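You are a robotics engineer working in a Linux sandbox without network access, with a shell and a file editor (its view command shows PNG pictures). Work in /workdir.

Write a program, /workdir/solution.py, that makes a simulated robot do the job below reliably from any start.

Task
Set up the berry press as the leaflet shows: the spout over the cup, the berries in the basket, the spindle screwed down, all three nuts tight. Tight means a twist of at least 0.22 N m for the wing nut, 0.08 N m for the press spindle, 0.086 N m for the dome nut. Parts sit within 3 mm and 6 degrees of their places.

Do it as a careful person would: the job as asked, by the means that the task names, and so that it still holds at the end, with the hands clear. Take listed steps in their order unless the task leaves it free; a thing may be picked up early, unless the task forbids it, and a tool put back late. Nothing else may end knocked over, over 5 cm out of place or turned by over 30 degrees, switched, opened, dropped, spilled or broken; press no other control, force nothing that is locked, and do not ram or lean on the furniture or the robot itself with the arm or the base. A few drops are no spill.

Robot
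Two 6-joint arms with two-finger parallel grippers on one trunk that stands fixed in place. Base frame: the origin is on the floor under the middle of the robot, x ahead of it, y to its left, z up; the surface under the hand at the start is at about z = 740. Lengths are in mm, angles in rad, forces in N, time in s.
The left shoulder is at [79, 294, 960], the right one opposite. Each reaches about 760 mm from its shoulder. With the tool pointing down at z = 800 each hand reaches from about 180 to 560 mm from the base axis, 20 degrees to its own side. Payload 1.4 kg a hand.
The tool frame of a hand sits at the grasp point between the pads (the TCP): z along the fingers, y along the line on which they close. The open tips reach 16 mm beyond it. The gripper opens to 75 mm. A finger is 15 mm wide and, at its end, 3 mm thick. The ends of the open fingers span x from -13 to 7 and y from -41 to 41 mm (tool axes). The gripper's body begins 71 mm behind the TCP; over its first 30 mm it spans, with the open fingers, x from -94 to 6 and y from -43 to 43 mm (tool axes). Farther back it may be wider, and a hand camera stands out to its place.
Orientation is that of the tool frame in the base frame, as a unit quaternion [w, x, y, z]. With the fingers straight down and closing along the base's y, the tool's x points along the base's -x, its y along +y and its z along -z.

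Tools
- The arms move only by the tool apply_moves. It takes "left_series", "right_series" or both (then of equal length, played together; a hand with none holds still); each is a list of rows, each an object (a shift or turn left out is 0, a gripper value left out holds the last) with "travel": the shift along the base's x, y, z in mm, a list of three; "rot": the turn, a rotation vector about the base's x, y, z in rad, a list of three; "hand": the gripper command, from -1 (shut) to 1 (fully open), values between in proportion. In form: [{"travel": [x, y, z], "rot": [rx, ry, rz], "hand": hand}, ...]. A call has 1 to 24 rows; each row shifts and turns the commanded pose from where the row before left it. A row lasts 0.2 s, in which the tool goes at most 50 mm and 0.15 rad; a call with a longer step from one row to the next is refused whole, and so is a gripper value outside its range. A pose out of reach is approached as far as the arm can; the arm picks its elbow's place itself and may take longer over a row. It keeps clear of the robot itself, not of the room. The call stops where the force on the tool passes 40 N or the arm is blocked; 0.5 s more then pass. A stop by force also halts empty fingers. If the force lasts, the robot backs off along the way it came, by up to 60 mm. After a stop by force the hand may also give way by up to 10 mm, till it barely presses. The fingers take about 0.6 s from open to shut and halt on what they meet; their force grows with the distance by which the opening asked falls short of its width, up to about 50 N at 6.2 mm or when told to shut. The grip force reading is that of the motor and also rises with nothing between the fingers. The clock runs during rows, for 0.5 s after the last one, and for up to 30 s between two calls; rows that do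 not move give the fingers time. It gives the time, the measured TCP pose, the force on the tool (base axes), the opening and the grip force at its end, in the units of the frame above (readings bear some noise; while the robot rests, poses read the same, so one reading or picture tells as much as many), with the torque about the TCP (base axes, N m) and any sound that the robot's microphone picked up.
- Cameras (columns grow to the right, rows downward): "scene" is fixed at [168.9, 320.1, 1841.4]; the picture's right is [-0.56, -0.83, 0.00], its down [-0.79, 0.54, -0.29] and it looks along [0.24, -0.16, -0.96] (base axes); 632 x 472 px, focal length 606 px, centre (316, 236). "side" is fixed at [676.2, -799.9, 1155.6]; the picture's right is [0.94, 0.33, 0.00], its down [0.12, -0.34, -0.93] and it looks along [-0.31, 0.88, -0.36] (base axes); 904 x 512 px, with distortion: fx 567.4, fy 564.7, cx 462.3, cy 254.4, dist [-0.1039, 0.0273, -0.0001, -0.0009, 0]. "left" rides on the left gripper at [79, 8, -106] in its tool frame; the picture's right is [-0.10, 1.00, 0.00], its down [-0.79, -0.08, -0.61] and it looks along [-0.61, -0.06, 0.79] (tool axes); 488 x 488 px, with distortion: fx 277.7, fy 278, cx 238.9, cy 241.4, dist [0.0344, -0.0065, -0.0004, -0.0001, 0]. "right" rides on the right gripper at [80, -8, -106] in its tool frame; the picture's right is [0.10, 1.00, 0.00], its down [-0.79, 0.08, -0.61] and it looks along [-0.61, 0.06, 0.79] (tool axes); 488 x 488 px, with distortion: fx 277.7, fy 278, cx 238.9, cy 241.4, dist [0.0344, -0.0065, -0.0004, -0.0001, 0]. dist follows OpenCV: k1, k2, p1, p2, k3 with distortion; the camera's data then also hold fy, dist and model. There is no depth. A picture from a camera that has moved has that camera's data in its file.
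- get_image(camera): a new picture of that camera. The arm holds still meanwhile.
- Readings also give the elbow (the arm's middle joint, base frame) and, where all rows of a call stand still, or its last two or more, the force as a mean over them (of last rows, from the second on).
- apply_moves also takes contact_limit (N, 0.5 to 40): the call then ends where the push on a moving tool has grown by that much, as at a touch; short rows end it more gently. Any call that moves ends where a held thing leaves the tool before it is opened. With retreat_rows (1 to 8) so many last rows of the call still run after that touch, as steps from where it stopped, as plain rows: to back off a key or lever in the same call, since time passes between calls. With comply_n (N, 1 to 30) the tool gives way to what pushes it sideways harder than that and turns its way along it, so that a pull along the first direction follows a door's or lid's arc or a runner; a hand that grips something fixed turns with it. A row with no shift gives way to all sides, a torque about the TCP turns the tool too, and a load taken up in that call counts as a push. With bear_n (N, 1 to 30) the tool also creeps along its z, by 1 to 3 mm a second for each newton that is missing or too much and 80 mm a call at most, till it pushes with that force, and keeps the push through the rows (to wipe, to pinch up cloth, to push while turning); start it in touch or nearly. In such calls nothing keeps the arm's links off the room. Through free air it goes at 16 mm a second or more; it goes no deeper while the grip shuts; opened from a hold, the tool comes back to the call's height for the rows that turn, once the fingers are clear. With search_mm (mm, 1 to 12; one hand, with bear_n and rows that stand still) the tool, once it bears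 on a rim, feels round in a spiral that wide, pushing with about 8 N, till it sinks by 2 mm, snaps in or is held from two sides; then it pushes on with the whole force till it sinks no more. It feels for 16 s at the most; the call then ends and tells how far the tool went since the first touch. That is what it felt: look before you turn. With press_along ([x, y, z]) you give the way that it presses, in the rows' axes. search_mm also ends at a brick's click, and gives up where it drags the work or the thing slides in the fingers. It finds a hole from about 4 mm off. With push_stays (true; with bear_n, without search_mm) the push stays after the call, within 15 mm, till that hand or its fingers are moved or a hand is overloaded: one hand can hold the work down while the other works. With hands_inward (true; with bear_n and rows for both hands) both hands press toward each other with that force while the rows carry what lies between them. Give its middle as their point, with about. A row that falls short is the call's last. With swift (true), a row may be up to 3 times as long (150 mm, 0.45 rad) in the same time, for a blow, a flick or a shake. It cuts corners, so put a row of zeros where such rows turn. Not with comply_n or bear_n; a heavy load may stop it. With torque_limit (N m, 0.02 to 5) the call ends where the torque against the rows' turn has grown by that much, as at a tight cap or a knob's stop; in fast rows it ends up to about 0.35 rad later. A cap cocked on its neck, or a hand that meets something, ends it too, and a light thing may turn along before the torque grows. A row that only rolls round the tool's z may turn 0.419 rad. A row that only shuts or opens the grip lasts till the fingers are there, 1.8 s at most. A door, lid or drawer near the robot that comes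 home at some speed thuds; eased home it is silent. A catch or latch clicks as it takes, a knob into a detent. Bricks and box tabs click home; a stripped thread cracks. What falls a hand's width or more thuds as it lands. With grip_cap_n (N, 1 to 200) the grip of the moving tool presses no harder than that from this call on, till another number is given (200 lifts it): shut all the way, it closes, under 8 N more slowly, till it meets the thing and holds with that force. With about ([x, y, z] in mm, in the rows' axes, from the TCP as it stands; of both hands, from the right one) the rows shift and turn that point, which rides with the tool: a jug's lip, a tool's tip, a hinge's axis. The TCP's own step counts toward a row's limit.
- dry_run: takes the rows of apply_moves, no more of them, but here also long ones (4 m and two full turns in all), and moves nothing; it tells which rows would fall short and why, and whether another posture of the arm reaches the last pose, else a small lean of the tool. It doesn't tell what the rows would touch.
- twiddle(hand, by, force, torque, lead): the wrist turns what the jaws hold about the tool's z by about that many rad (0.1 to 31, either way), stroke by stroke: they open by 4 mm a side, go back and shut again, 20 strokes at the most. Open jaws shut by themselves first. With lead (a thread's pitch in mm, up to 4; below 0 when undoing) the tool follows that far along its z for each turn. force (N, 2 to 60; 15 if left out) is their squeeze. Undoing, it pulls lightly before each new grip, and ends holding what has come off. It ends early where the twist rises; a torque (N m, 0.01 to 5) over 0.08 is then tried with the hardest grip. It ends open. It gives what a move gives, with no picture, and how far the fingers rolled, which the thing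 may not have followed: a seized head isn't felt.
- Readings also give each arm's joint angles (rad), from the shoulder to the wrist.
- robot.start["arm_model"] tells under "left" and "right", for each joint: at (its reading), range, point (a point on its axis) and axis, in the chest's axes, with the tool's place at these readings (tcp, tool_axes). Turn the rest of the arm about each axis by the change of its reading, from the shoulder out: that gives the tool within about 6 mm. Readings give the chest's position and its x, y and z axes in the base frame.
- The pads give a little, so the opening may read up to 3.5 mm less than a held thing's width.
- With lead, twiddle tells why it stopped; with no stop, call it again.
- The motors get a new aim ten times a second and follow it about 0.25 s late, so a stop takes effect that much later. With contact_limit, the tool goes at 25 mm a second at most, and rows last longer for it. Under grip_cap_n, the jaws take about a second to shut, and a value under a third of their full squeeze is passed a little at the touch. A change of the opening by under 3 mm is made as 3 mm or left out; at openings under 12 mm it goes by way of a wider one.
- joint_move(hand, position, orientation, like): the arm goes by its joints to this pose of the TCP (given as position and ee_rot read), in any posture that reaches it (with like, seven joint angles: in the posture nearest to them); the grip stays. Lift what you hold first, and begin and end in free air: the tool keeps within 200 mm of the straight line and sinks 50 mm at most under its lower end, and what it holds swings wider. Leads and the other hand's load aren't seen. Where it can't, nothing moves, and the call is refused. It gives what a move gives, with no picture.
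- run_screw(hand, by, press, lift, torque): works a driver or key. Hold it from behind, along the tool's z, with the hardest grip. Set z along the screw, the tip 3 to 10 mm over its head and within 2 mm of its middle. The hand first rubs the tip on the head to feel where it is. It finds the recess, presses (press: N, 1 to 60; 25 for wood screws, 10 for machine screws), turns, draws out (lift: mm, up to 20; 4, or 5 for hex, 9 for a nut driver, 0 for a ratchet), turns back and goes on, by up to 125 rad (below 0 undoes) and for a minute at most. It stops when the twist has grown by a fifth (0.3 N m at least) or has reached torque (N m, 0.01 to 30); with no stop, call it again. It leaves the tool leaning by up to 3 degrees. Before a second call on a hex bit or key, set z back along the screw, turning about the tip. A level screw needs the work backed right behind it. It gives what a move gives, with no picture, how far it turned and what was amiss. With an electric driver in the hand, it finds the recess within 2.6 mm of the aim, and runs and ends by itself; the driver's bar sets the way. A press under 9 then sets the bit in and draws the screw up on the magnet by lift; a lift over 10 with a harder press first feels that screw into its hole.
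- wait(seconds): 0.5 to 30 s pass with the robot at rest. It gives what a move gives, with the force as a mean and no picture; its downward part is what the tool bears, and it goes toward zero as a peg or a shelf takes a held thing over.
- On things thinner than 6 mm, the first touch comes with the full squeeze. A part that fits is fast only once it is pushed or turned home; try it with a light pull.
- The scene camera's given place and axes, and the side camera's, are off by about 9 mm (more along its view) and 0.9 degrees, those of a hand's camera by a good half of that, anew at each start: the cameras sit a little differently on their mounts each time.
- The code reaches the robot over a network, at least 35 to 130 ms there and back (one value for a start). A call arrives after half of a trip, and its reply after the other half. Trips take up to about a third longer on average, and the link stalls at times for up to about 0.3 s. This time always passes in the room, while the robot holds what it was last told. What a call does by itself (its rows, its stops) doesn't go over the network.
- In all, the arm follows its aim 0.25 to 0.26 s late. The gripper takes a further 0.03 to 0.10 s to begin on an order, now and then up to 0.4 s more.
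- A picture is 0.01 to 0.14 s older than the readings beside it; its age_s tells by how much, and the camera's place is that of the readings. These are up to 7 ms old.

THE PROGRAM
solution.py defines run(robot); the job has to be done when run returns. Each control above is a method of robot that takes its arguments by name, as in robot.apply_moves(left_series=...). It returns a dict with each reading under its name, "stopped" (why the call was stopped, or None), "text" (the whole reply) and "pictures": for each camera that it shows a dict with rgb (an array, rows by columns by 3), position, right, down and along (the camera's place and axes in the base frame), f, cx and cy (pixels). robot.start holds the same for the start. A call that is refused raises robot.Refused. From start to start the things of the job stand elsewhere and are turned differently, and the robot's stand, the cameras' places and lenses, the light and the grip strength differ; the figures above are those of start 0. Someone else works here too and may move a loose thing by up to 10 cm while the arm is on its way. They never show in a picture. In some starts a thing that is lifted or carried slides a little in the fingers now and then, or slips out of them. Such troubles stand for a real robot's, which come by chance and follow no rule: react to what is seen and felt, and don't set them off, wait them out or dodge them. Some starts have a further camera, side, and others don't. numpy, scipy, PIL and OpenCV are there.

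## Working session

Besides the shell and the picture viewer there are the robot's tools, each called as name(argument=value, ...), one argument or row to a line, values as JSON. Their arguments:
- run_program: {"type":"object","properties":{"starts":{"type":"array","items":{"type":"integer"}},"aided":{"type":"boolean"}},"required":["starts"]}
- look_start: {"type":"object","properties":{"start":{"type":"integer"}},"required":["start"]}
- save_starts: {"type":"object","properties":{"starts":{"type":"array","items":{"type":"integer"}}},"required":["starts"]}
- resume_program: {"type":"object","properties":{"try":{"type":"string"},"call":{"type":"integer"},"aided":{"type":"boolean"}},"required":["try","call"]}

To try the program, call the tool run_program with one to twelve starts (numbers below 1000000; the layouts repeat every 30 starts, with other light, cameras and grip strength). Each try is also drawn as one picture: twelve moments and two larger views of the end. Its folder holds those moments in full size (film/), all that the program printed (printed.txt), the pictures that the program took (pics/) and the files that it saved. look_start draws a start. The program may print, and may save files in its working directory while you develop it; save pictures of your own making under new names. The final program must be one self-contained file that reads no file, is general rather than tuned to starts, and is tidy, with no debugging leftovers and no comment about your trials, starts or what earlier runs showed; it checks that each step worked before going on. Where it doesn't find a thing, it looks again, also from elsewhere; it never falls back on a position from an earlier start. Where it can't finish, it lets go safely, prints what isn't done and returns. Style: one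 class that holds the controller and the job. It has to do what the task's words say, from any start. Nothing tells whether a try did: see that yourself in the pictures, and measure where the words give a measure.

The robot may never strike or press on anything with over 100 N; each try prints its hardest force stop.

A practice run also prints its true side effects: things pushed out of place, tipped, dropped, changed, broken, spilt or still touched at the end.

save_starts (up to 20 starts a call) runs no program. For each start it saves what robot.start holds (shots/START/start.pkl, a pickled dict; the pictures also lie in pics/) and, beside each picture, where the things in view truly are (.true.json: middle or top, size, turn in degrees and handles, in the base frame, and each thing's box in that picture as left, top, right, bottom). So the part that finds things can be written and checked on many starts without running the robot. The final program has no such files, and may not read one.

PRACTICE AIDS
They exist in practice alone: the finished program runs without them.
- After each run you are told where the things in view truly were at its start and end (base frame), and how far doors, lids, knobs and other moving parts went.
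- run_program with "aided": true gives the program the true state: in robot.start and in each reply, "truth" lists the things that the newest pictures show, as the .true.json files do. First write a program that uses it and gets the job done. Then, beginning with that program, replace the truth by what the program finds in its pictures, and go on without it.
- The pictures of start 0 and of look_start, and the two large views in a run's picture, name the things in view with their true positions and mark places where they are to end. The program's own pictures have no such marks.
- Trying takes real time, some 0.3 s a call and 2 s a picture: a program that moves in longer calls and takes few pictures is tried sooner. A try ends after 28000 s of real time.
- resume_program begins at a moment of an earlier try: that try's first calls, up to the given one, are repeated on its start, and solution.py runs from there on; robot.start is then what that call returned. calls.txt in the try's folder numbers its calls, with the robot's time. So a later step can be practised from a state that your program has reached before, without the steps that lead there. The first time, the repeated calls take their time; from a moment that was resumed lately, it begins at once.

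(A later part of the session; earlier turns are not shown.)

```bash
cd /workdir && cat src/p7_handle*
```

```text
    # ------------------------------------------------------------ taking and putting down

    def take(self, arm, part, grip, grasp):
        """Takes a part; grasp is the tool's pose in its frame. Returns False if it lies too unlike what was planned for."""
        lift, planned = part.lift(grip) * UP, self.pose_of(part)
        self.make_way(arm)
        for _ in range(3):
            self.travel(arm, shifted(self.pose_of(part) @ grasp, lift), grip.open)
            T = self.pinpoint(arm, part)
            if T is None:
                part.trust = 0
                raise Trouble("the %s is not where it was" % part.name)
            if norm(offset(T, planned) * (1, 1, 0, 0, 0, 100)) > 20 or arm.slack(T @ grasp) < 0:
                return False
            miss = offset(shifted(T @ grasp, lift), arm.tool())
            if norm(miss[:2]) < 12 and norm(miss[3:]) < 0.2:
                break
        ray = unit(T[:3, 3] - (arm.tool() @ arm.mount)[:3, 3])
        lead = self.straight(arm, arm.tool(), shifted(T @ grasp, 0.6 * lift), 15)
        lead += [arm.solve(shifted(T @ grasp, h * UP)) for h in np.arange(0.6 * lift[2] - 8, 14, -8)]
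        if grip.grounded and part.seat is None:
            self.peck(arm, T @ grasp, 8, lead)
            error = self.depth_error(ray, arm.tool()[2, 3] - (T @ grasp)[2, 3], 3)
            T = shifted(T, error)
            dbg("   touch", error)
            if norm(offset(arm.tool(), T @ grasp)[:2]) > 2:
                self.peck(arm, T @ grasp)
        else:
            self.land(arm, T @ grasp, lead, 2.5)
        self.pick_up(arm, part, grip, T, grasp)
        return True

    def pick_up(self, arm, part, grip, T, grasp):
        """Shuts the fingers on a part at the pose T, and lifts it."""
        dbg("   at grasp", show(offset(arm.tool(), T @ grasp)))
        self.fingers(arm, 0, grip.squeeze)
        dbg("   gap", arm.gap, show(offset(arm.tool(), T @ grasp)), self.force(arm))
        if not grip.fits(arm.gap):
            part.trust = 0
            raise Trouble("the fingers missed the " + part.name)
        held = inv(arm.tool()) @ T
        arm.load, arm.grip, part.spot, part.seat = part, grip, None, None
        arm.load_pose = arm.load_guess = shifted(held, (0, -(held @ grasp)[1, 3], 0))
        self.rise(arm, 0.5 * part.lift(grip))

    def feel_load(self, arm, view):
        """Finds from a picture how the load sits between the fingers, in which it may have slid."""
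        part, tool = arm.load, arm.tool()
        across = unit(tool[:3, 1] * (1, 1, 0))
        axes = np.transpose([np.cross(across, UP), across, UP])
        guess, turn = tool @ arm.load_guess, 0.02 if part.turns < 24 else 0.001
        T, share = self.refit(view, part, guess, (2, 0.7, 0.6 if arm.grip.grounded else 1.2), 0.02, turn, axes)
        poses = [turned(guess, tool[:3, 3], angle * tool[:3, 1]) for angle in np.arange(-24, 25, 3) * DEG * (part.kind != "berries")]
        found = view.search(part.solids, poses, disc_of_shifts(12, 1.2) @ axes[:, [0, 2, 1]].T, self.screens(view, part, guess))
        slid, slid_share = self.refit(view, part, found[0][1], (1.5, 0.7, 1.5), 0.04, turn, axes) if found else (T, 0)
        if slid_share > max(1.2 * share, part.enough) + 0.07:
            dbg("   SLID", show(offset(slid, guess)))
            arm.load_pose = arm.load_guess = inv(tool) @ slid
        elif share > part.enough:
            arm.load_pose = inv(tool) @ T

    def let_go(self, arm, spare, rise):
        """Opens the fingers and lifts the hand off. Returns the pose at which the part was left."""
        T = self.pose_of(arm.load)
        for _ in range(3):
            self.fingers(arm, min(arm.grip.width + spare, 75))
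            if arm.gap > arm.grip.width + 4:
                arm.load = None
                self.rise(arm, rise)
                return T
            self.rise(arm, 6)
        raise Trouble("the fingers do not let go of the " + arm.load.name)

    def put_down(self, arm, T, tool):
        """Sets the load on the table at the pose T, with the tool at about this pose."""
        part = arm.load
        self.travel(arm, shifted(tool, 18 * UP))
        self.feel_load(arm, self.look(arm))
        spot = *(T @ inv(part.rest))[:2, 3], yaw_of(self.pose_of(part) @ inv(part.rest))
        goal = flat(*spot) @ part.rest @ inv(arm.load_pose)
        self.slide(arm, shifted(goal, -5 * UP), 6)
        dbg("   put", show(offset(arm.tool(), goal)), self.force(arm))
        left = self.let_go(arm, arm.grip.spare, part.lift(arm.grip)) @ inv(part.rest)
        part.spot = np.array([*left[:2, 3], yaw_of(left)])
        self.unsettle(part, 5, 0.1)

    def set_down(self, arm):
        """Puts the load on the best free spot that the hand can reach as it holds it."""
        part, grip = arm.load, copy(arm.grip)
        grip.grasps, grip.strains = (part.alike @ inv(arm.load_pose))[None], np.zeros(1)
        spots, spot_costs = self.free_spots(part)
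        for height in (0, 4, 10, 20):
            poses = shifted(spots, height * UP)
            costs = self.hold_costs(arm, grip, poses, part.lift(grip))[:, 0]
            for i in np.argsort(costs.min(1) + spot_costs)[:150]:
                option = self.clear_hold(arm, part, poses[i], grip.grasps[0], costs[i], part.lift(grip), grip.open)
                if option:
                    return self.put_down(arm, spots[i], option[1])
        raise Trouble("there is no place to put the %s down" % part.name)

    def set_aside(self, part, keep_out):
        """Moves a part to a free spot outside these outlines."""
        leg = self.plan_carry(part, {arm: (np.zeros(len(part.grip.grasps)), {}) for arm in self.arms}, keep_out)
        dbg("ASIDE", part.name, leg.arm.name, leg.place[:3, 3])
        if self.take(leg.arm, part, leg.grip, leg.grasp):
            self.put_down(leg.arm, leg.place, leg.tool)

    # ------------------------------------------------------------ fitting

    def seat_for(self, part):
        """Where in the frame a part is to end."""
        return pose(p=np.add(part.step.place, self.parts[part.step.on].seat[:3, 3] if part.step.on else 0))

    def end_holds(self, part):
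        """For each arm, the costs and the holds with which it can let go of a part at its place."""
        step = part.step
        yaws = np.arange(0, PI, 15 * DEG) if part.kind == "wing" else [0]
        poses = [self.pose_of(self.frame) @ self.seat_for(part) @ pose(rot_z(yaw), step.release * UP) for yaw in yaws]
        return {arm: self.clear_holds(arm, part, part.grip, poses, step.entry - step.release + 15, part.grip.width + 9,
                                      -CATCH * (part.kind in THREADS)) for arm in self.arms}

    def fetch(self, part):
        """Takes a part, by way of the table where need be. Returns the arm, and the part's turn in the frame."""
        for _ in range(9):
            _, arm, grip, grasp, T, tool, last = self.plan_carry(part, self.end_holds(part))
            dbg("PLAN", part.name, arm.name, "last" if last else T[:3, 3], "lean %.0f %.0f" % tuple(np.arctan2(-t[2, 0], -t[2, 2]) / DEG for t in (self.pose_of(part) @ grasp, tool)), arm.solve(tool), self.robot.t)
            arm.tried.append(self.pose_of(part) @ grasp)
            taken = self.take(arm, part, grip, grasp)
            arm.tried.pop()
            if taken:
                arm.tried.append(tool)
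                if last:
                    return arm, yaw_of(inv(self.pose_of(self.frame)) @ tool @ inv(grasp))
                self.put_down(arm, T, tool)
                arm.tried.pop()
        raise Trouble("the %s could not be brought to the frame" % part.name)

    def visit_press(self, arm, goal, gap=None):
        """Takes the tool to the pose goal by the frame, and makes sure that the frame is there."""
        goal = inv(self.pose_of(self.frame)) @ goal
        self.make_way(arm)
        self.travel(arm, self.pose_of(self.frame) @ goal, gap)
        if self.sight(arm, self.look(arm), self.frame, hopeless=0.25) is None:
            self.find_again([self.frame])
            self.make_way(arm)
            self.travel(arm, self.pose_of(self.frame) @ goal, gap)

    def look_at_press(self, arm, name=None):
        """Finds the frame in a new picture, and the named part on it. Returns the view and the frame's pose."""
        view = self.look(arm)
        frame = self.sight(arm, view, self.frame)
        frame = self.pose_of(self.frame) if frame is None else frame
        if name:
            part = self.parts[name]
            T, share = self.refit(view, part, frame @ part.seat, (1.2, 1.2, 0.5), 0.005, 0.01 if part.turns < 24 else 0.001)
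            if share > 0.3:
                part.seat[:2, 3] = (inv(frame) @ T)[:2, 3]
        return view, frame

    def aim_at_seat(self, arm, yaw):
        """From a new picture, the tool's pose that has the load on its seat with this turn."""
        view, frame = self.look_at_press(arm, arm.load.step.on)
        self.feel_load(arm, view)
        return frame @ self.seat_for(arm.load) @ pose(rot_z(yaw)) @ inv(arm.load_pose)

    def line_up(self, arm, yaw):
        """Hovers with the load over what takes it. Returns the tool's pose for the seat."""
        height = arm.load.step.entry + 11
        tool = self.pose_of(self.frame) @ self.seat_for(arm.load) @ pose(rot_z(yaw)) @ inv(arm.load_pose)
        self.visit_press(arm, shifted(tool, height * UP))
        for _ in range(3):
            tool = self.aim_at_seat(arm, yaw)
            miss = offset(shifted(tool, height * UP), arm.tool())
            dbg("   line up", show(miss))
            if norm(miss[:2]) < 4 and norm(miss[3:]) < 0.035 and abs(miss[2]) < 6:
                break
            self.follow(arm, [arm.solve(shifted(tool, (height + h) * UP)) for h in (7, 4, 1.5, 0)])
        return tool

    def peck(self, arm, rim, depth=5, lead=()):
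        """Comes straight down from a little above the pose rim, and bears lightly on what is there."""
        now = arm.tool()
        if now[2, 3] < rim[2, 3] + 6:
            self.follow(arm, [arm.solve(shifted(now, h * UP)) for h in np.arange(rim[2, 3] - now[2, 3] + 9, 0, -6)[::-1]])
            self.resync(arm)
            lead = self.straight(arm, arm.tool(), shifted(rim, 12 * UP), 15)
        self.follow(arm, [*lead, *(arm.solve(shifted(rim, h * UP)) for h in (11, 7, 4, 1.5, -0.5, -0.6 * depth, -depth))])

    @staticmethod
    def depth_error(ray, height, doubt):
        """How far off a thing is that was felt this much higher than seen, given the doubt about its depth along ray."""
        height, spread = np.clip(height, -7, 7), doubt ** 2 * ray[2] * ray
        return np.append(spread[:2] * height / (spread[2] + 0.7), height)

    def wiggle(self, arm, radius):
        """Presses the load down lightly while it circles and rocks a little."""
        T, centre, path = arm.tool(), self.pose_of(arm.load)[:3, 3], []
        for k in range(1, 18):
            u = min(k / 8, (17 - k) / 3, 1) * rot_z(k * 2 * PI / 6.5)[:, 0]
            path.append(arm.solve(shifted(turned(T, centre, 1.5 * DEG * u), radius * u)))
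        self.follow(arm, path, force=-3 * UP)

    def sink(self, arm, z):
        """Lowers the load till the tool is at this height or goes no farther."""
        for _ in range(4):
            before = arm.tool()[2, 3]
            if before < z + 0.5:
                break
            self.slide(arm, shifted(arm.tool(), (z - before - 3) * UP), 6)
            if arm.tool()[2, 3] > z + 0.5:
                self.wiggle(arm, 1.5)
            dbg("   sink", arm.tool()[2, 3] - z, self.force(arm))
            if arm.tool()[2, 3] > before - 1:
                break

    def work_in(self, arm, yaw):
        """Feels the load into what takes it, and turns it onto its thread if it has one."""
        part, step = arm.load, arm.load.step
        tool = self.line_up(arm, yaw)
        ray = unit(self.pose_of(part)[:3, 3] - (arm.tool() @ arm.mount)[:3, 3])
        ahead = unit(ray * (1, 1, 0))
        way = step.entry - step.release
        margin = min(way / 2, 2 * step.play)
        for a, b in SEARCH:
            self.peck(arm, shifted(tool, step.entry * UP + a * ahead + b * np.cross(UP, ahead)))
            x = offset(arm.tool(), tool)
            if part.kind == "berries":
                self.slide(arm, shifted(tool, step.release * UP), 6)
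            elif way:
                self.wiggle(arm, 3)
                if arm.tool()[2, 3] < tool[2, 3] + step.entry - margin:
                    self.sink(arm, tool[2, 3] + step.release)
            dbg("   work in", a, b, show(x)[:3], show(offset(arm.tool(), tool)), "entry", step.entry, self.force(arm))
            tool = self.aim_at_seat(arm, yaw)
            miss = offset(arm.tool(), tool)
            dbg("   seen", show(miss))
            sunk = way and miss[2] < step.release + margin
            if part.kind in THREADS:
                if norm(miss[:2]) < (8 if sunk else 3) and self.catch_thread(arm):
                    return
            elif sunk and norm(miss[:2]) < max(step.play + 1.2, way / 3):
                return
            if miss[2] > step.entry - 3:
                tool = shifted(tool, self.depth_error(ray, miss[2] - step.entry, 2 if part.size < 30 else 1))
        raise Trouble("the %s does not go in" % part.name)

    def inspect(self, part, arm=None):
        """Looks at a part on the frame, first from where this arm is. Returns how far it lies from its seat.

        That is a shift, a lean and a turn. A part that isn't seen from any side counts as lost.
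        """
        spread = (0.5, 0.5, 3) if part.kind in THREADS else (1.5, 1.5, 2)
        marks, eyes = apply(self.pose_of(part), part.cloud[::9]), []
        for k in range(4):
            if k or not arm:
                arm = self.go_look(marks, np.ones(len(marks)), eyes)[0]
            view, frame = self.look_at_press(arm)
            T = frame @ part.seat
            if part.kind == "berries":
                seen = view.shows_colour(part, grid_of(shifted(T, 38 * UP), 14, 14, 2), self.screens(view, part, T))
            else:
                T, share = self.refit(view, part, T, spread, 0.015, 0.03 if part.turns < 24 else 0.001)
                seen = share > part.enough
            if part.kind == "pan":
                seen &= any(score > SPOUT for score, _ in view.spout_turns(part, T, 0.02, self.screens(view, part, T)))
            if seen:
                seat = inv(frame) @ T
                part.seat, part.trust = pose(rot_z(yaw_of(seat)), seat[:3, 3]), SURE
                dbg("   SEAT", part.name, show(np.r_[offset(seat, self.seat_for(part))[:3], lean_of(seat), 0, yaw_of(seat)]))
                return np.append(offset(seat, self.seat_for(part))[:3], (lean_of(seat), yaw_of(seat)))
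        self.lose(part)
        raise Trouble("the %s is not seen in its place" % part.name)

    def sits_right(self, part, arm=None):
        """Whether a part without a thread is seen to be home in its seat."""
        *aside, height, lean, turn = self.inspect(part, arm)
        centred = norm(aside) < max(part.step.play + 1.2, part.step.entry / 3)
        return centred and height < 2.5 and lean < 4 * DEG and (part.turns > 1 or abs(turn) < 3.2 * DEG)
```

```bash
cd /workdir && cat src/pb_job* && cat src/p8_screw* && cat dev/t_f.py
```

```text
    # ------------------------------------------------------------ the steps

    def arrange(self, part):
        """Moves the frame if a part's step needs it. The yoke covers the posts, so its step is the last chance."""
        last = part.name == "yoke"
        for each in self.standing() if last else [part]:
            if each.grips and each.seat is None and not self.can_take(each):
                self.move_frame(partial(self.crowding, each))
        if last or min(costs.min() for costs, _ in self.end_holds(part).values()) > 3.4:
            self.move_frame(self.overreach)

    def insert(self, part):
        """Brings a part to its place in the frame, and leaves it there; one with a thread has then taken on it."""
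        if "yoke" in self.parts:
            self.arrange(part)
        arm, yaw = self.fetch(part)
        self.work_in(arm, self.room_to_catch(arm, yaw) if part.kind in THREADS else yaw)
        self.leave(arm, part.step.release if part.kind in THREADS else 0)
        return arm

    def leave(self, arm, height):
        """Lets go of the load, which is to stay this high over its seat."""
        part = arm.load
        yaw = yaw_of(inv(self.pose_of(self.frame)) @ self.pose_of(part))
        part.seat, part.caught = self.seat_for(part) @ pose(rot_z(yaw), height * UP), part.kind in THREADS
        self.let_go(arm, 14 if part.caught else 9, 40)

    def recover(self, part):
        """Looks for what is lost; for the part of this step first on its seat, if it was last near that."""
        if part.trust < FOUND and part.spot is not None and self.frame.trust >= FOUND:
            seat = self.seat_for(part) @ pose(p=part.step.release * UP * (part.kind in THREADS))
            if norm(part.spot[:2] - (self.pose_of(self.frame) @ seat)[:2, 3]) < 25:
                part.spot, part.seat = None, seat
        if part.seat is not None and (part.caught or part.trust < FOUND):
            try:
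                self.inspect(part)
            except Trouble as trouble:
                print("Trouble:", trouble)
        lost = [each for each in self.parts.values() if each.trust < FOUND and each.seat is None and each.name != "leaflet"]
        if lost:
            self.find_again(lost)

    def mount(self, part):
        """Does the leaflet's step for one part, and checks it."""
        for thing in (self.frame, part):
            if thing.trust < FOUND:
                raise Trouble("the %s is not found" % thing.name)
        if part.kind in THREADS:
            if not part.caught:
                self.insert(part)
            self.screw_down(part)
        elif part.seat is None or not self.sits_right(part):
            if not self.sits_right(part, self.insert(part)):
                raise Trouble("the %s does not sit right" % part.name)
        part.seat[2, 3] = self.seat_for(part)[2, 3]
        if part.name == "yoke":
            self.frame.solids = self.frame.solids + yoke_solids(SHOULDER)
            del self.parts["yoke"]

    def free_hand(self, arm):
        """After trouble, gets a hand clear of the work, and puts down what it still holds."""
        arm.command = arm.forward(arm.q)
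        self.resync(arm)
        part = arm.load
        if part:
            self.fingers(arm, 0, arm.grip.squeeze)
            if arm.gap < 0.35 * arm.grip.width:
                self.lose(part)
        if not arm.load:
            self.fingers(arm, min(arm.gap + 16, 75))
            return self.rise(arm, 30)
        miss = (inv(self.pose_of(self.frame) @ self.seat_for(part)) @ self.pose_of(part))[:3, 3]
        if norm(miss[:2]) < 15 and miss[2] < part.step.entry + 5:
            if self.stays_put(arm):
                return self.leave(arm, miss[2])
            self.rise(arm, part.step.entry + 10 - miss[2])
        self.set_down(arm)

    def persist(self, step, *parts):
        """Tries a step again after trouble, with the hands freed and whatever is lost sought anew."""
        for arm in self.arms:
            arm.tried = []
        for attempt in range(TRIES):
            try:
                if attempt:
                    for arm in self.arms:
                        self.free_hand(arm)
                    for part in parts:
                        self.recover(part)
                return step(*parts)
            except (Trouble, self.robot.Refused) as trouble:
                print("Trouble:", trouble)
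        raise Trouble("%d tries failed" % TRIES)

    def withdraw(self):
        """Leaves both hands empty and clear of the work."""
        for arm in self.arms:
            if arm.load:
                self.free_hand(arm)
        for arm in self.arms:
            self.park(arm)

    def work(self):
        to_do = list(STEPS)
        try:
            self.persist(self.survey)
            while to_do:
                self.persist(self.mount, self.parts[to_do[0]])
                dbg("DONE", to_do[0], self)
                del to_do[0]
            print("The press is set up.")
        except Trouble as trouble:
            print("Not done: %s (%s)." % (", ".join(to_do), trouble))
        try:
            self.persist(self.withdraw)
        except Trouble:
            print("The hands could not be withdrawn.")


def run(robot):
    BerryPress(robot).work()

    # ------------------------------------------------------------ screwing

    @staticmethod
    def arc(arm, T, centre, start, end, step=0.14):
        """Readings that turn the pose T about the upright through centre, from one angle to another."""
        angles = np.linspace(start, end, int(abs(end - start) / step) + 2)[1:]
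        return [arm.solve(turned(T, centre, angle * UP)) for angle in angles]

    def swing(self, arm, part, T, centre):
        """The longest run of angles, as (low, high), through which the hand at T can turn about centre."""
        angles = np.arange(-120, 121, 5) * DEG + wrap(arm.bearing(centre) - yaw_of(T) - PI)
        tools = np.array([turned(T, centre, a * UP) for a in angles])
        able = np.minimum(arm.slack(tools), arm.slack(shifted(tools, 10 * UP))) > 0.035
        if able.any():
            able[able] = self.room(arm, arm.solve(tools[able]), part.grip.width + 20, [part], False) > 0
        runs = [run for run in np.split(np.arange(len(able)), np.flatnonzero(np.diff(able)) + 1) if able[run[0]]]
        return tuple(angles[max(runs, key=len)[[0, -1]]]) if runs else (0, 0)

    def room_to_catch(self, arm, yaw):
        """The turn nearest to yaw from which the hand can screw its load on a little."""
        T = self.pose_of(self.frame) @ self.seat_for(arm.load) @ pose(rot_z(yaw), arm.load.step.release * UP)
        low, high = self.swing(arm, arm.load, T @ inv(arm.load_pose), T[:3, 3])
        return yaw + np.clip(0, low + CATCH, high)

    def stays_put(self, arm):
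        """Whether the load stays where it is under a light pull."""
        before = arm.q
        self.follow(arm, [before] * 3, force=7 * UP)
        rise = arm.tool()[2, 3] - arm.tool(before)[2, 3]
        dbg("   pull", rise)
        if rise < STAYS:
            self.follow(arm, [before] * 3)
        return rise < STAYS

    def catch_thread(self, arm):
        """Turns the load on a little. Returns whether it has taken on its thread."""
        self.follow(arm, self.arc(arm, arm.tool(), self.pose_of(arm.load)[:3, 3], 0, -CATCH, 0.1), force=-2.5 * UP)
        return self.stays_put(arm)

    def screwing_hold(self, part):
        """The arm and the hold that turn a part farthest in a stroke, and the angles of that stroke."""
        options, T = [], self.pose_of(part)
        for arm, lean in product(self.arms, np.array([15, 10, 20, 5, 26, 33]) * DEG):
            tool = T @ pinch(THREADS[part.kind].grip * UP, 0, lean, 3)
            low, high = self.swing(arm, part, tool, T[:3, 3])
            options.append((min(high - low, 205 * DEG) - abs(lean - 15 * DEG), arm, tool, low, high))
        return max(options, key=lambda option: option[0])[1:]

    def stroke(self, arm, thread, hold, centre, start, end, push):
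        """Turns the gripped part from one angle toward another. Returns the angle reached, and whether it's tight.

        The twist that the robot reads holds its joints' friction too, so it has to be well above the one asked for.
        """
        angle, firm = start, 0
        while angle > end + 0.03:
            path = self.arc(arm, hold, centre, angle, end, 0.2)
            stopped = self.send(arm, self.commands(arm, path, -push * UP), torque_limit=0.07 + 0.5 * thread.tight, swift=True)
            angle = angle + wrap(yaw_of(arm.tool()) - yaw_of(hold) - angle + PI / 2) - PI / 2 if stopped else end
            dbg("   stroke %.0f %.0f" % (angle / DEG, end / DEG), self.twist(arm), stopped and stopped[:70], arm.tool()[2, 3] - hold[2, 3])
            if not stopped and self.twist(arm) < 0.17:
                break
            for step in range(16):
                self.follow(arm, self.arc(arm, hold, centre, angle, angle - 0.05, 0.03), force=-push * UP)
                angle -= 0.05
                dbg("      step", self.twist(arm))
                firm += self.twist(arm) > 1.3 * thread.tight + 0.13
                if firm > 3 or self.twist(arm) > thread.tight + 0.4:
                    return angle, True
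                if not firm and (angle < end - 0.1 or step > 1 and self.twist(arm) < 0.13):
                    break
        return angle, False

    def screw_down(self, part):
        """Turns a part that has taken on its thread, stroke by stroke, till it is tight on its seat."""
        thread, seat = THREADS[part.kind], self.seat_for(part)
        arm, hold, low, high = self.screwing_hold(part)
        dbg("SCREW", part.name, arm.name, "lean %.0f" % (lean_of(hold) / DEG - 180), low / DEG, high / DEG)
        if part.kind == "wing":
            low = (low + high - PI) / 2
        first = part.seat
        grasp = inv(self.pose_of(part)) @ hold
        yaw, angle = 0.0, None
        for stroke in range(int((first[2, 3] - seat[2, 3] + 5) / thread.pitch * 2 * PI / np.clip(high - low, 1, PI)) + 4):
            start = min(low + 0.15 + (yaw - low - 0.15) % PI, high) if part.kind == "wing" else high
            if angle is None:
                T = self.pose_of(self.frame) @ pose(first[:3, :3], part.seat[:3, 3])
                self.visit_press(arm, shifted(turned(T @ grasp, T[:3, 3], start * UP), 25 * UP), thread.open)
                frame = self.look_at_press(arm)[1]
            T = frame @ pose(first[:3, :3], part.seat[:3, 3])
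            hold, centre = T @ grasp, T[:3, 3]
            if angle is not None:
                self.follow(arm, self.arc(arm, shifted(hold, 4 * UP), centre, angle, start, 0.35), swift=True)
            self.land(arm, turned(hold, centre, start * UP), tolerance=2.5)
            self.fingers(arm, 0)
            dbg("   regrip", arm.gap, self.robot.t)
            if not part.grip.fits(arm.gap):
                raise Trouble("the fingers missed the " + part.name)
            angle, tight = self.stroke(arm, thread, hold, centre, start, low, 2 * (stroke < 2))
            yaw = angle
            z = max(part.seat[2, 3] - (start - angle) / (2 * PI) * thread.pitch, seat[2, 3])
            part.seat = pose(first[:3, :3] @ rot_z(yaw), (*seat[:2, 3], z))
            self.fingers(arm, thread.open)
            if arm.calls > 8:
                self.resync(arm)
            if tight:
                self.rise(arm, 35)
                dbg("   count", z - seat[2, 3])
                if min(z - seat[2, 3], self.inspect(part, arm)[2]) < 2:
                    part.seat = pose(first[:3, :3] @ rot_z(yaw), seat[:3, 3])
                    return
                angle = None
        self.rise(arm, 35)
        part.caught = self.inspect(part, arm)[2] < part.step.release - 2
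        raise Trouble("the %s does not get tight" % part.name)

def run(robot):
    robot = Counting(robot); j = BerryPress(robot)
    _survey = j.survey
    def survey():
        _survey(); save_state(j, 'survey')
        print('SPOTS', {p.name: (None if p.spot is None else p.spot.round(1).tolist(), round(p.trust, 1)) for p in j.parts.values()})
    j.survey = survey
    try:
        j.work()
    except Exception:
        print('CRASH', traceback.format_exc())
    print('END t', robot.t, 'cpu', time.process_time(), 'calls', robot.n)
```

```bash
cd /workdir && cat src/p5_control*
```

```text
# ---------------------------------------------------------------- the job

RELAY_COST = 9
CATCH = 0.5
FOUND, SURE = 1.5, 3.5
SPOUT = 0.17
TRIES = 8
STAYS = 9
SHORT = "out of reach"
SEARCH = [(0, 0), (0, 0), (2.5, 0), (-2.5, 0), (0, 2), (0, -2), (0, 0), (5, 0), (-5, 0), *product((2.5, -2.5), (2.2, -2.2))]

# A part's way in one hand: the tool's pose on it at the start, then the poses of part and tool at the end.
Leg = namedtuple("Leg", "cost arm grip grasp place tool last")
# A straight pull on the post at this x of the frame, and the spots through which the frame goes.
Pull = namedtuple("Pull", "arm post heading length spots")


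class Trouble(Exception):
    """A step did not go as it should."""


class BerryPress:
    def __init__(self, robot):
        self.robot = robot
        self.left, self.right = self.arms = Arm("left", slice(0, 10)), Arm("right", slice(10, 20))
        names = ["frame", "holder", "leaflet", *STEPS]
        self.parts = {name: Part(name, slice(20 + 3 * i, 23 + 3 * i)) for i, name in enumerate(names)}
        self.frame = self.parts["frame"]
        self.covariance = np.diag(np.concatenate([ERROR_SPREAD, ERROR_SPREAD, np.ones(3 * len(names))]) ** 2)
        self.table = flat(*find_table(View(robot.start["pictures"]["scene"])))
        self.area = self.reply = None
        self.read(robot.start)
        for arm in self.arms:
            arm.command = arm.forward(arm.q)

    # ------------------------------------------------------------ controls

    def read(self, reply):
        self.reply = reply
        for arm in self.arms:
            w, *v = unit(np.array(reply[arm.name + "_ee_rot"], float))
            R = rot_exp(2 * np.arctan2(norm(v), w) * unit(np.array(v)))
            arm.q = arm.inverse(pose(R, reply[arm.name + "_position"]))
            arm.gap = reply[arm.name + "_finger_gap"]
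        return reply

    def force(self, arm):
        return np.array(self.reply[arm.name + "_contact_force"], float)

    def twist(self, arm):
        return self.reply[arm.name + "_moment"][2]

    def send(self, arm, commands, gaps=None, **options):
        """Commands a series of readings, a row for each. Returns why it stopped, if it did."""
        rows, last = [], arm.command
        for i, q in enumerate(commands):
            T = arm.forward(np.clip(q, JOINT_LOW, JOINT_HIGH))
            step = offset(T, last)
            n = int(max(norm(step[:3]) / 49, norm(step[3:]) / (0.44 if options.get("swift") else 0.148))) + 1
            row = {"travel": (step[:3] / n).tolist(), "rot": (step[3:] / n).tolist()}
            if gaps is not None and gaps[i] is not None:
                row["hand"] = float(np.clip(gaps[i] / 37.5 - 1, -1, 1))
            rows += [row] * n
            last = T
        for i in range(0, len(rows), 24):
            arm.calls += 1
            reply = self.read(self.robot.apply_moves(**{arm.name + "_series": rows[i:i + 24]}, **options))
            if reply["stopped"] or SHORT in reply["text"]:
                arm.command = arm.forward(arm.q)
                if not reply["stopped"]:
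                    dbg("   SHORT", [line for line in reply["text"].split("\n") if SHORT in line])
                    self.resync(arm)
                return reply["stopped"] or SHORT
        arm.command = last
        return None

    def resync(self, arm):
        """The robot's commanded pose creeps from call to call; this sets it to what it is meant to be."""
        v = rot_log(arm.command[:3, :3])
        turn = [float(np.cos(norm(v) / 2)), *(np.sin(norm(v) / 2) * unit(v)).tolist()]
        try:
            self.read(self.robot.joint_move(hand=arm.name, position=arm.command[:3, 3].tolist(), orientation=turn,
                                            like=np.insert(arm.inverse(arm.command), 2, 0).tolist()))
            arm.calls = 0
        except self.robot.Refused:
            pass

    def commands(self, arm, path, force=0):
        """The commands that lead the joints through these readings against friction and the load's weight."""
        commands, ways, path = [], np.zeros(6), np.array([arm.q, *path])
        for i, q in enumerate(path[1:]):
            ahead = path[i + 1:] - path[i]
            far = np.abs(ahead) > 0.003
            ways = np.where(far.any(0), np.sign(ahead[far.argmax(0), range(6)]), ways)
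            commands.append(q + ways * arm.friction(q) + arm.push(q, force))
        return commands

    def follow(self, arm, path, gap=None, force=0, **options):
        """Leads the joints through a series of readings; a stop on the way is trouble."""
        stopped = self.send(arm, self.commands(arm, path, force), [gap] * len(path), **options)
        if stopped:
            raise Trouble("the %s arm was stopped: %s" % (arm.name, stopped))

    @staticmethod
    def straight(arm, start, end, pace):
        """Readings along a straight line, about pace mm apart and closer toward the end."""
        step = offset(end, start)
        n = int(max(norm(step[:3]) / pace, norm(step[3:]) / 0.12)) + 1
        shares = [*np.arange(1, n) / n, 1 - 0.45 / n, 1 - 0.15 / n, 1] if norm(step[:3]) > 5 * n else np.arange(1, n + 1) / n
        return [arm.solve(nudged(start, step * share)) for share in shares]

    def slide(self, arm, T, pace=15.0, **options):
        self.follow(arm, self.straight(arm, arm.tool(), T, pace), **options)

    def rise(self, arm, height):
        """Lifts the tool straight up by this much, or as far as the arm reaches."""
        heights = np.arange(height, 0, -4.0)
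        within = arm.slack(np.array([shifted(arm.tool(), h * UP) for h in heights])) > -0.02
        if within.any():
            self.slide(arm, shifted(arm.tool(), heights[within][0] * UP))

    def land(self, arm, T, lead=(), tolerance=2.0):
        """Follows the readings in lead, then comes down on the pose T; again if it ends too high or aside."""
        target = T
        for _ in range(3):
            self.follow(arm, [*lead, *(arm.solve(shifted(target, h * UP)) for h in (8, 4, 1.5, 0))])
            miss = offset(T, arm.tool())[:3]
            dbg("   land", miss)
            if np.abs(miss).max() < tolerance:
                break
            target, lead = shifted(target, 0.6 * miss), [arm.solve(shifted(T, 9 * UP))]
        return miss

    def fingers(self, arm, gap, squeeze=200):
        if self.send(arm, [arm.q, arm.q], [None, gap], grip_cap_n=squeeze):
            self.send(arm, [arm.q], [gap], grip_cap_n=squeeze)

    # ------------------------------------------------------------ where things are

    def pose_of(self, part):
        for arm in self.arms:
            if arm.load is part:
                return arm.tool() @ arm.load_pose
        if part.seat is not None:
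            return self.pose_of(self.frame) @ part.seat
        return None if part.spot is None else flat(*part.spot) @ part.rest

    def standing(self, but=()):
        """The parts with known places that are in no hand."""
        return [part for part in self.parts.values()
                if (part.spot is not None or part.seat is not None) and part not in but]

    def unsettle(self, part, spread, turn):
        """Forgets what is known of a part's spot, but for this much."""
        self.covariance[part.slot] = self.covariance[:, part.slot] = 0
        self.covariance[part.slot, part.slot] = np.diag([spread, spread, turn]) ** 2

    def look(self, arm):
        view = View(self.robot.get_image(camera=arm.name)["pictures"][arm.name], arm.tool() @ arm.mount)
        view.blockers.append((finger_solids(arm.gap, 1.2) + [RAIL], arm.tool()))
        return view

    def screens(self, view, part, T):
        """The other parts that may hide this one."""
        eye = view.T[:3, 3]
        found = []
        for other in self.standing([part]) + [arm.load for arm in self.arms if arm.load not in (None, part)]:
            place = self.pose_of(other)
            ray, to = T[:3, 3] - eye, place[:3, 3] - eye
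            if norm(to - ray * np.clip(to @ ray / (ray @ ray), 0, 1)) < part.size + other.size:
                found.append((other.solids, place))
        return found

    @staticmethod
    def fit_mount(views, nominal, mount):
        """Refines a camera's pose on its hand from (view, fingers) pairs. Returns the share of edges found, and the pose."""
        prior = np.diag(1 / np.array([4, 4, 4, 0.005, 0.005, 0.005]) ** 2)
        for spread in (12, 9, 6, 4, 3, 2, 1.5, 1, 1):
            rows = []
            for view, solids in views:
                view.T, view.blockers = mount, []
                points, pixels, normals, weights = view.samples(solids, pose())
                distance, clear = view.nearest_edges(pixels, normals, spread)
                G = np.stack([((pixels - view.project(points + 0.01 * e)) * normals).sum(1) * 100 for e in np.eye(3)], 1)
                rows.append(np.column_stack([G, np.cross(points - mount[:3, 3], G), distance, weights * clear]))
            rows = np.vstack(rows)
            J, distance, x = rows[:, :6], rows[:, 6], np.zeros(6)
            for _ in range(4):
                trust = rows[:, 7] / (1 + (2 * (distance - J @ x) / spread) ** 2) ** 1.5 * 1.3 / spread ** 2
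                x = np.linalg.solve(J.T * trust @ J + prior, J.T * trust @ distance - prior @ offset(mount, nominal))
            mount = nudged(mount, x)
        return (rows[:, 7] * (np.abs(distance - J @ x) < 0.7)).sum() / rows[:, 7].sum(), mount

    def find_mount(self, arm):
        """Finds where the camera sits on the hand from pictures of the fingers at two openings."""
        views, best = [], (0, arm.mount)
        for gap in (30, 75):
            self.fingers(arm, gap)
            views.append((View(self.robot.get_image(camera=arm.name)["pictures"][arm.name]), finger_solids(gap)))
        for shift in sorted(product((0, -7, 7), repeat=3), key=norm):
            if best[0] < 0.9:
                best = max(best, self.fit_mount(views, arm.mount, shifted(arm.mount, shift)), key=lambda fit: fit[0])
        dbg("mount", best[0])
        arm.mount = best[1]

    def expect(self, arm, part):
        """How a part's seeming pose depends on what is unknown, and the covariance of that pose."""
        p = self.pose_of(part)[:3, 3]
        J = arm.jacobian(arm.q, p)
        H = np.zeros((6, len(self.covariance)))
        H[:, arm.slot] = -np.hstack([J, J[:, 1:5] * arm.levers(arm.q)])
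        H[:, part.slot] = np.transpose([np.eye(6)[0], np.eye(6)[1], [part.spot[1] - p[1], p[0] - part.spot[0], 0, 0, 0, 1]])
        return H, H @ self.covariance @ H.T + J * PLAY ** 2 @ J.T + np.diag([0.3] * 3 + [0.003] * 3) ** 2

    def sight(self, arm, view, part, start=None, hopeless=0.0):
        """Fits a part on the table to a hand's picture, and learns from it about the part and the arm.

        Returns where the part is for this hand, or None where it isn't seen as expected. A frame
        that fits badly, but for more than the hopeless share, puts the arm's calibration in doubt.
        """
        mean = self.pose_of(part)
        H, S = self.expect(arm, part)
        others = self.screens(view, part, mean)
        if start is None:
            radius = np.clip(2.5 * np.sqrt(max(S[0, 0], S[1, 1])), 4, 45)
            turn = 0 if part.yaws > 4 else min(2.5 * np.sqrt(S[5, 5]), PI)
            step = min(3 / part.size, 0.2) * (1 + turn)
            poses = [flat(*part.spot + (0, 0, k * step)) @ part.rest for k in np.arange(-(turn // step), turn // step + 1)]
            heights = np.array([-1.5, 0, 1.5]) * np.sqrt(S[2, 2]) if S[2, 2] > 9 else [0]
            found = view.search(part.solids, poses, disc_of_shifts(radius, max(1.0, radius / 22), heights), others)
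            start = found[0][1] if found else mean
        spreads = (6, 4, 3, 2, 1.5, 1, 1) if S[3, 3] + S[4, 4] > 0.02 ** 2 and part.size > 60 else (3, 2, 1.5, 1.2, 1, 1)
        T, left, share = view.fit(part.solids, start, mean, S, others, spreads)
        if part is self.frame and hopeless < share < 0.6:
            doubt = np.zeros(len(self.covariance))
            doubt[arm.slot], doubt[part.slot] = ERROR_SPREAD ** 2, (12 ** 2, 12 ** 2, 0.06 ** 2)
            rival = view.hunt(part.solids, T, mean, S + H * doubt @ H.T, others)
            dbg("   hunt %.2f %.2f" % (share, rival[2]))
            if rival[2] > max(share + 0.06, 0.52):
                dbg("   RECAL", show(offset(rival[0], T)))
                (T, left, share), S = rival, S + H * doubt @ H.T
                self.covariance += np.diag(doubt)
        x = offset(T, mean)
        self.note(view, part, T, others, share, x, x @ inv(S) @ x)
        if share < part.enough * (1 if part is self.frame else 0.8) or x @ inv(S) @ x > 30:
            return None
        gain = self.covariance @ H.T @ inv(S)
        self.covariance -= gain @ (S - left) @ gain.T
        change, before = gain @ x, arm.tool()
        for each in self.arms:
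            each.errors += change[each.slot]
        for each in self.parts.values():
            if each.spot is not None:
                each.spot += change[each.slot]
        shift = arm.tool() @ inv(before)
        view.T = shift @ view.T
        view.blockers[-1] = view.blockers[-1][0], arm.tool()
        return shift @ T

    def pinpoint(self, arm, part):
        """Finds a part near its known place in a new picture. Returns where it is for this hand, or None."""
        if part.seat is not None:
            return self.look_at_press(arm)[1] @ part.seat
        view, known = self.look(arm), self.pose_of(part)
        others = self.screens(view, part, known)
        odds, T = view.match_near(part, known, others)
        matches = [(odds + 2, T)] + view.match(part, np.append(part.spot[:2], TABLE), 45, others)
        dbg("   pinpoint", [(round(float(odds), 1), part.spot_at(T) - part.spot) for odds, T in matches])
        matches = [(odds + 2 * (abs(part.spot_at(T) - part.spot)[2] < 0.3), T) for odds, T in matches if odds > -1.2]
        if not matches:
            return None
        T = max(matches, key=lambda match: match[0])[1] @ inv(part.rest)
        part.spot = part.spot_at(T @ part.rest)
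        self.unsettle(part, 10, 0.15)
        return self.sight(arm, view, part, flat(*part.spot, T[2, 3]) @ part.rest)

    def refit(self, view, part, mean, spread, lean, turn, axes=np.eye(3)):
        """Fits a part that is near the pose mean. Returns its pose, and the share of its edges found."""
        others = self.screens(view, part, mean)
        covariance = np.diag([0, 0, 0, lean, lean, turn]) ** 2.0
        covariance[:3, :3] = axes * np.square(spread) @ axes.T
        shifts = disc_of_shifts(2.5, 0.25) * spread @ axes.T
        step = 2 / part.size
        poses = [mean @ pose(rot_z(k * step)) for k in np.arange(-(2 * turn // step), 2 * turn // step + 1)]
        found = view.search(part.solids, poses, shifts, others)
        if not found:
            return mean, 0.0
        T, _, share = view.fit(part.solids, found[0][1], mean, covariance, others)
        if part.kind == "pan":
            score, start = max(view.spout_turns(part, T, 0.35, others), key=lambda item: item[0], default=(0, T))
            dbg("   spout %.2f %.1f" % (score, offset(start, T)[5] / DEG))
            if score > SPOUT:
                T, _, share = view.fit(part.solids, start, mean @ inv(T) @ start, covariance, others)
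        self.note(view, part, T, others, share, offset(T, mean), 0)
        return T, share

    def note(self, *_):
        pass
```

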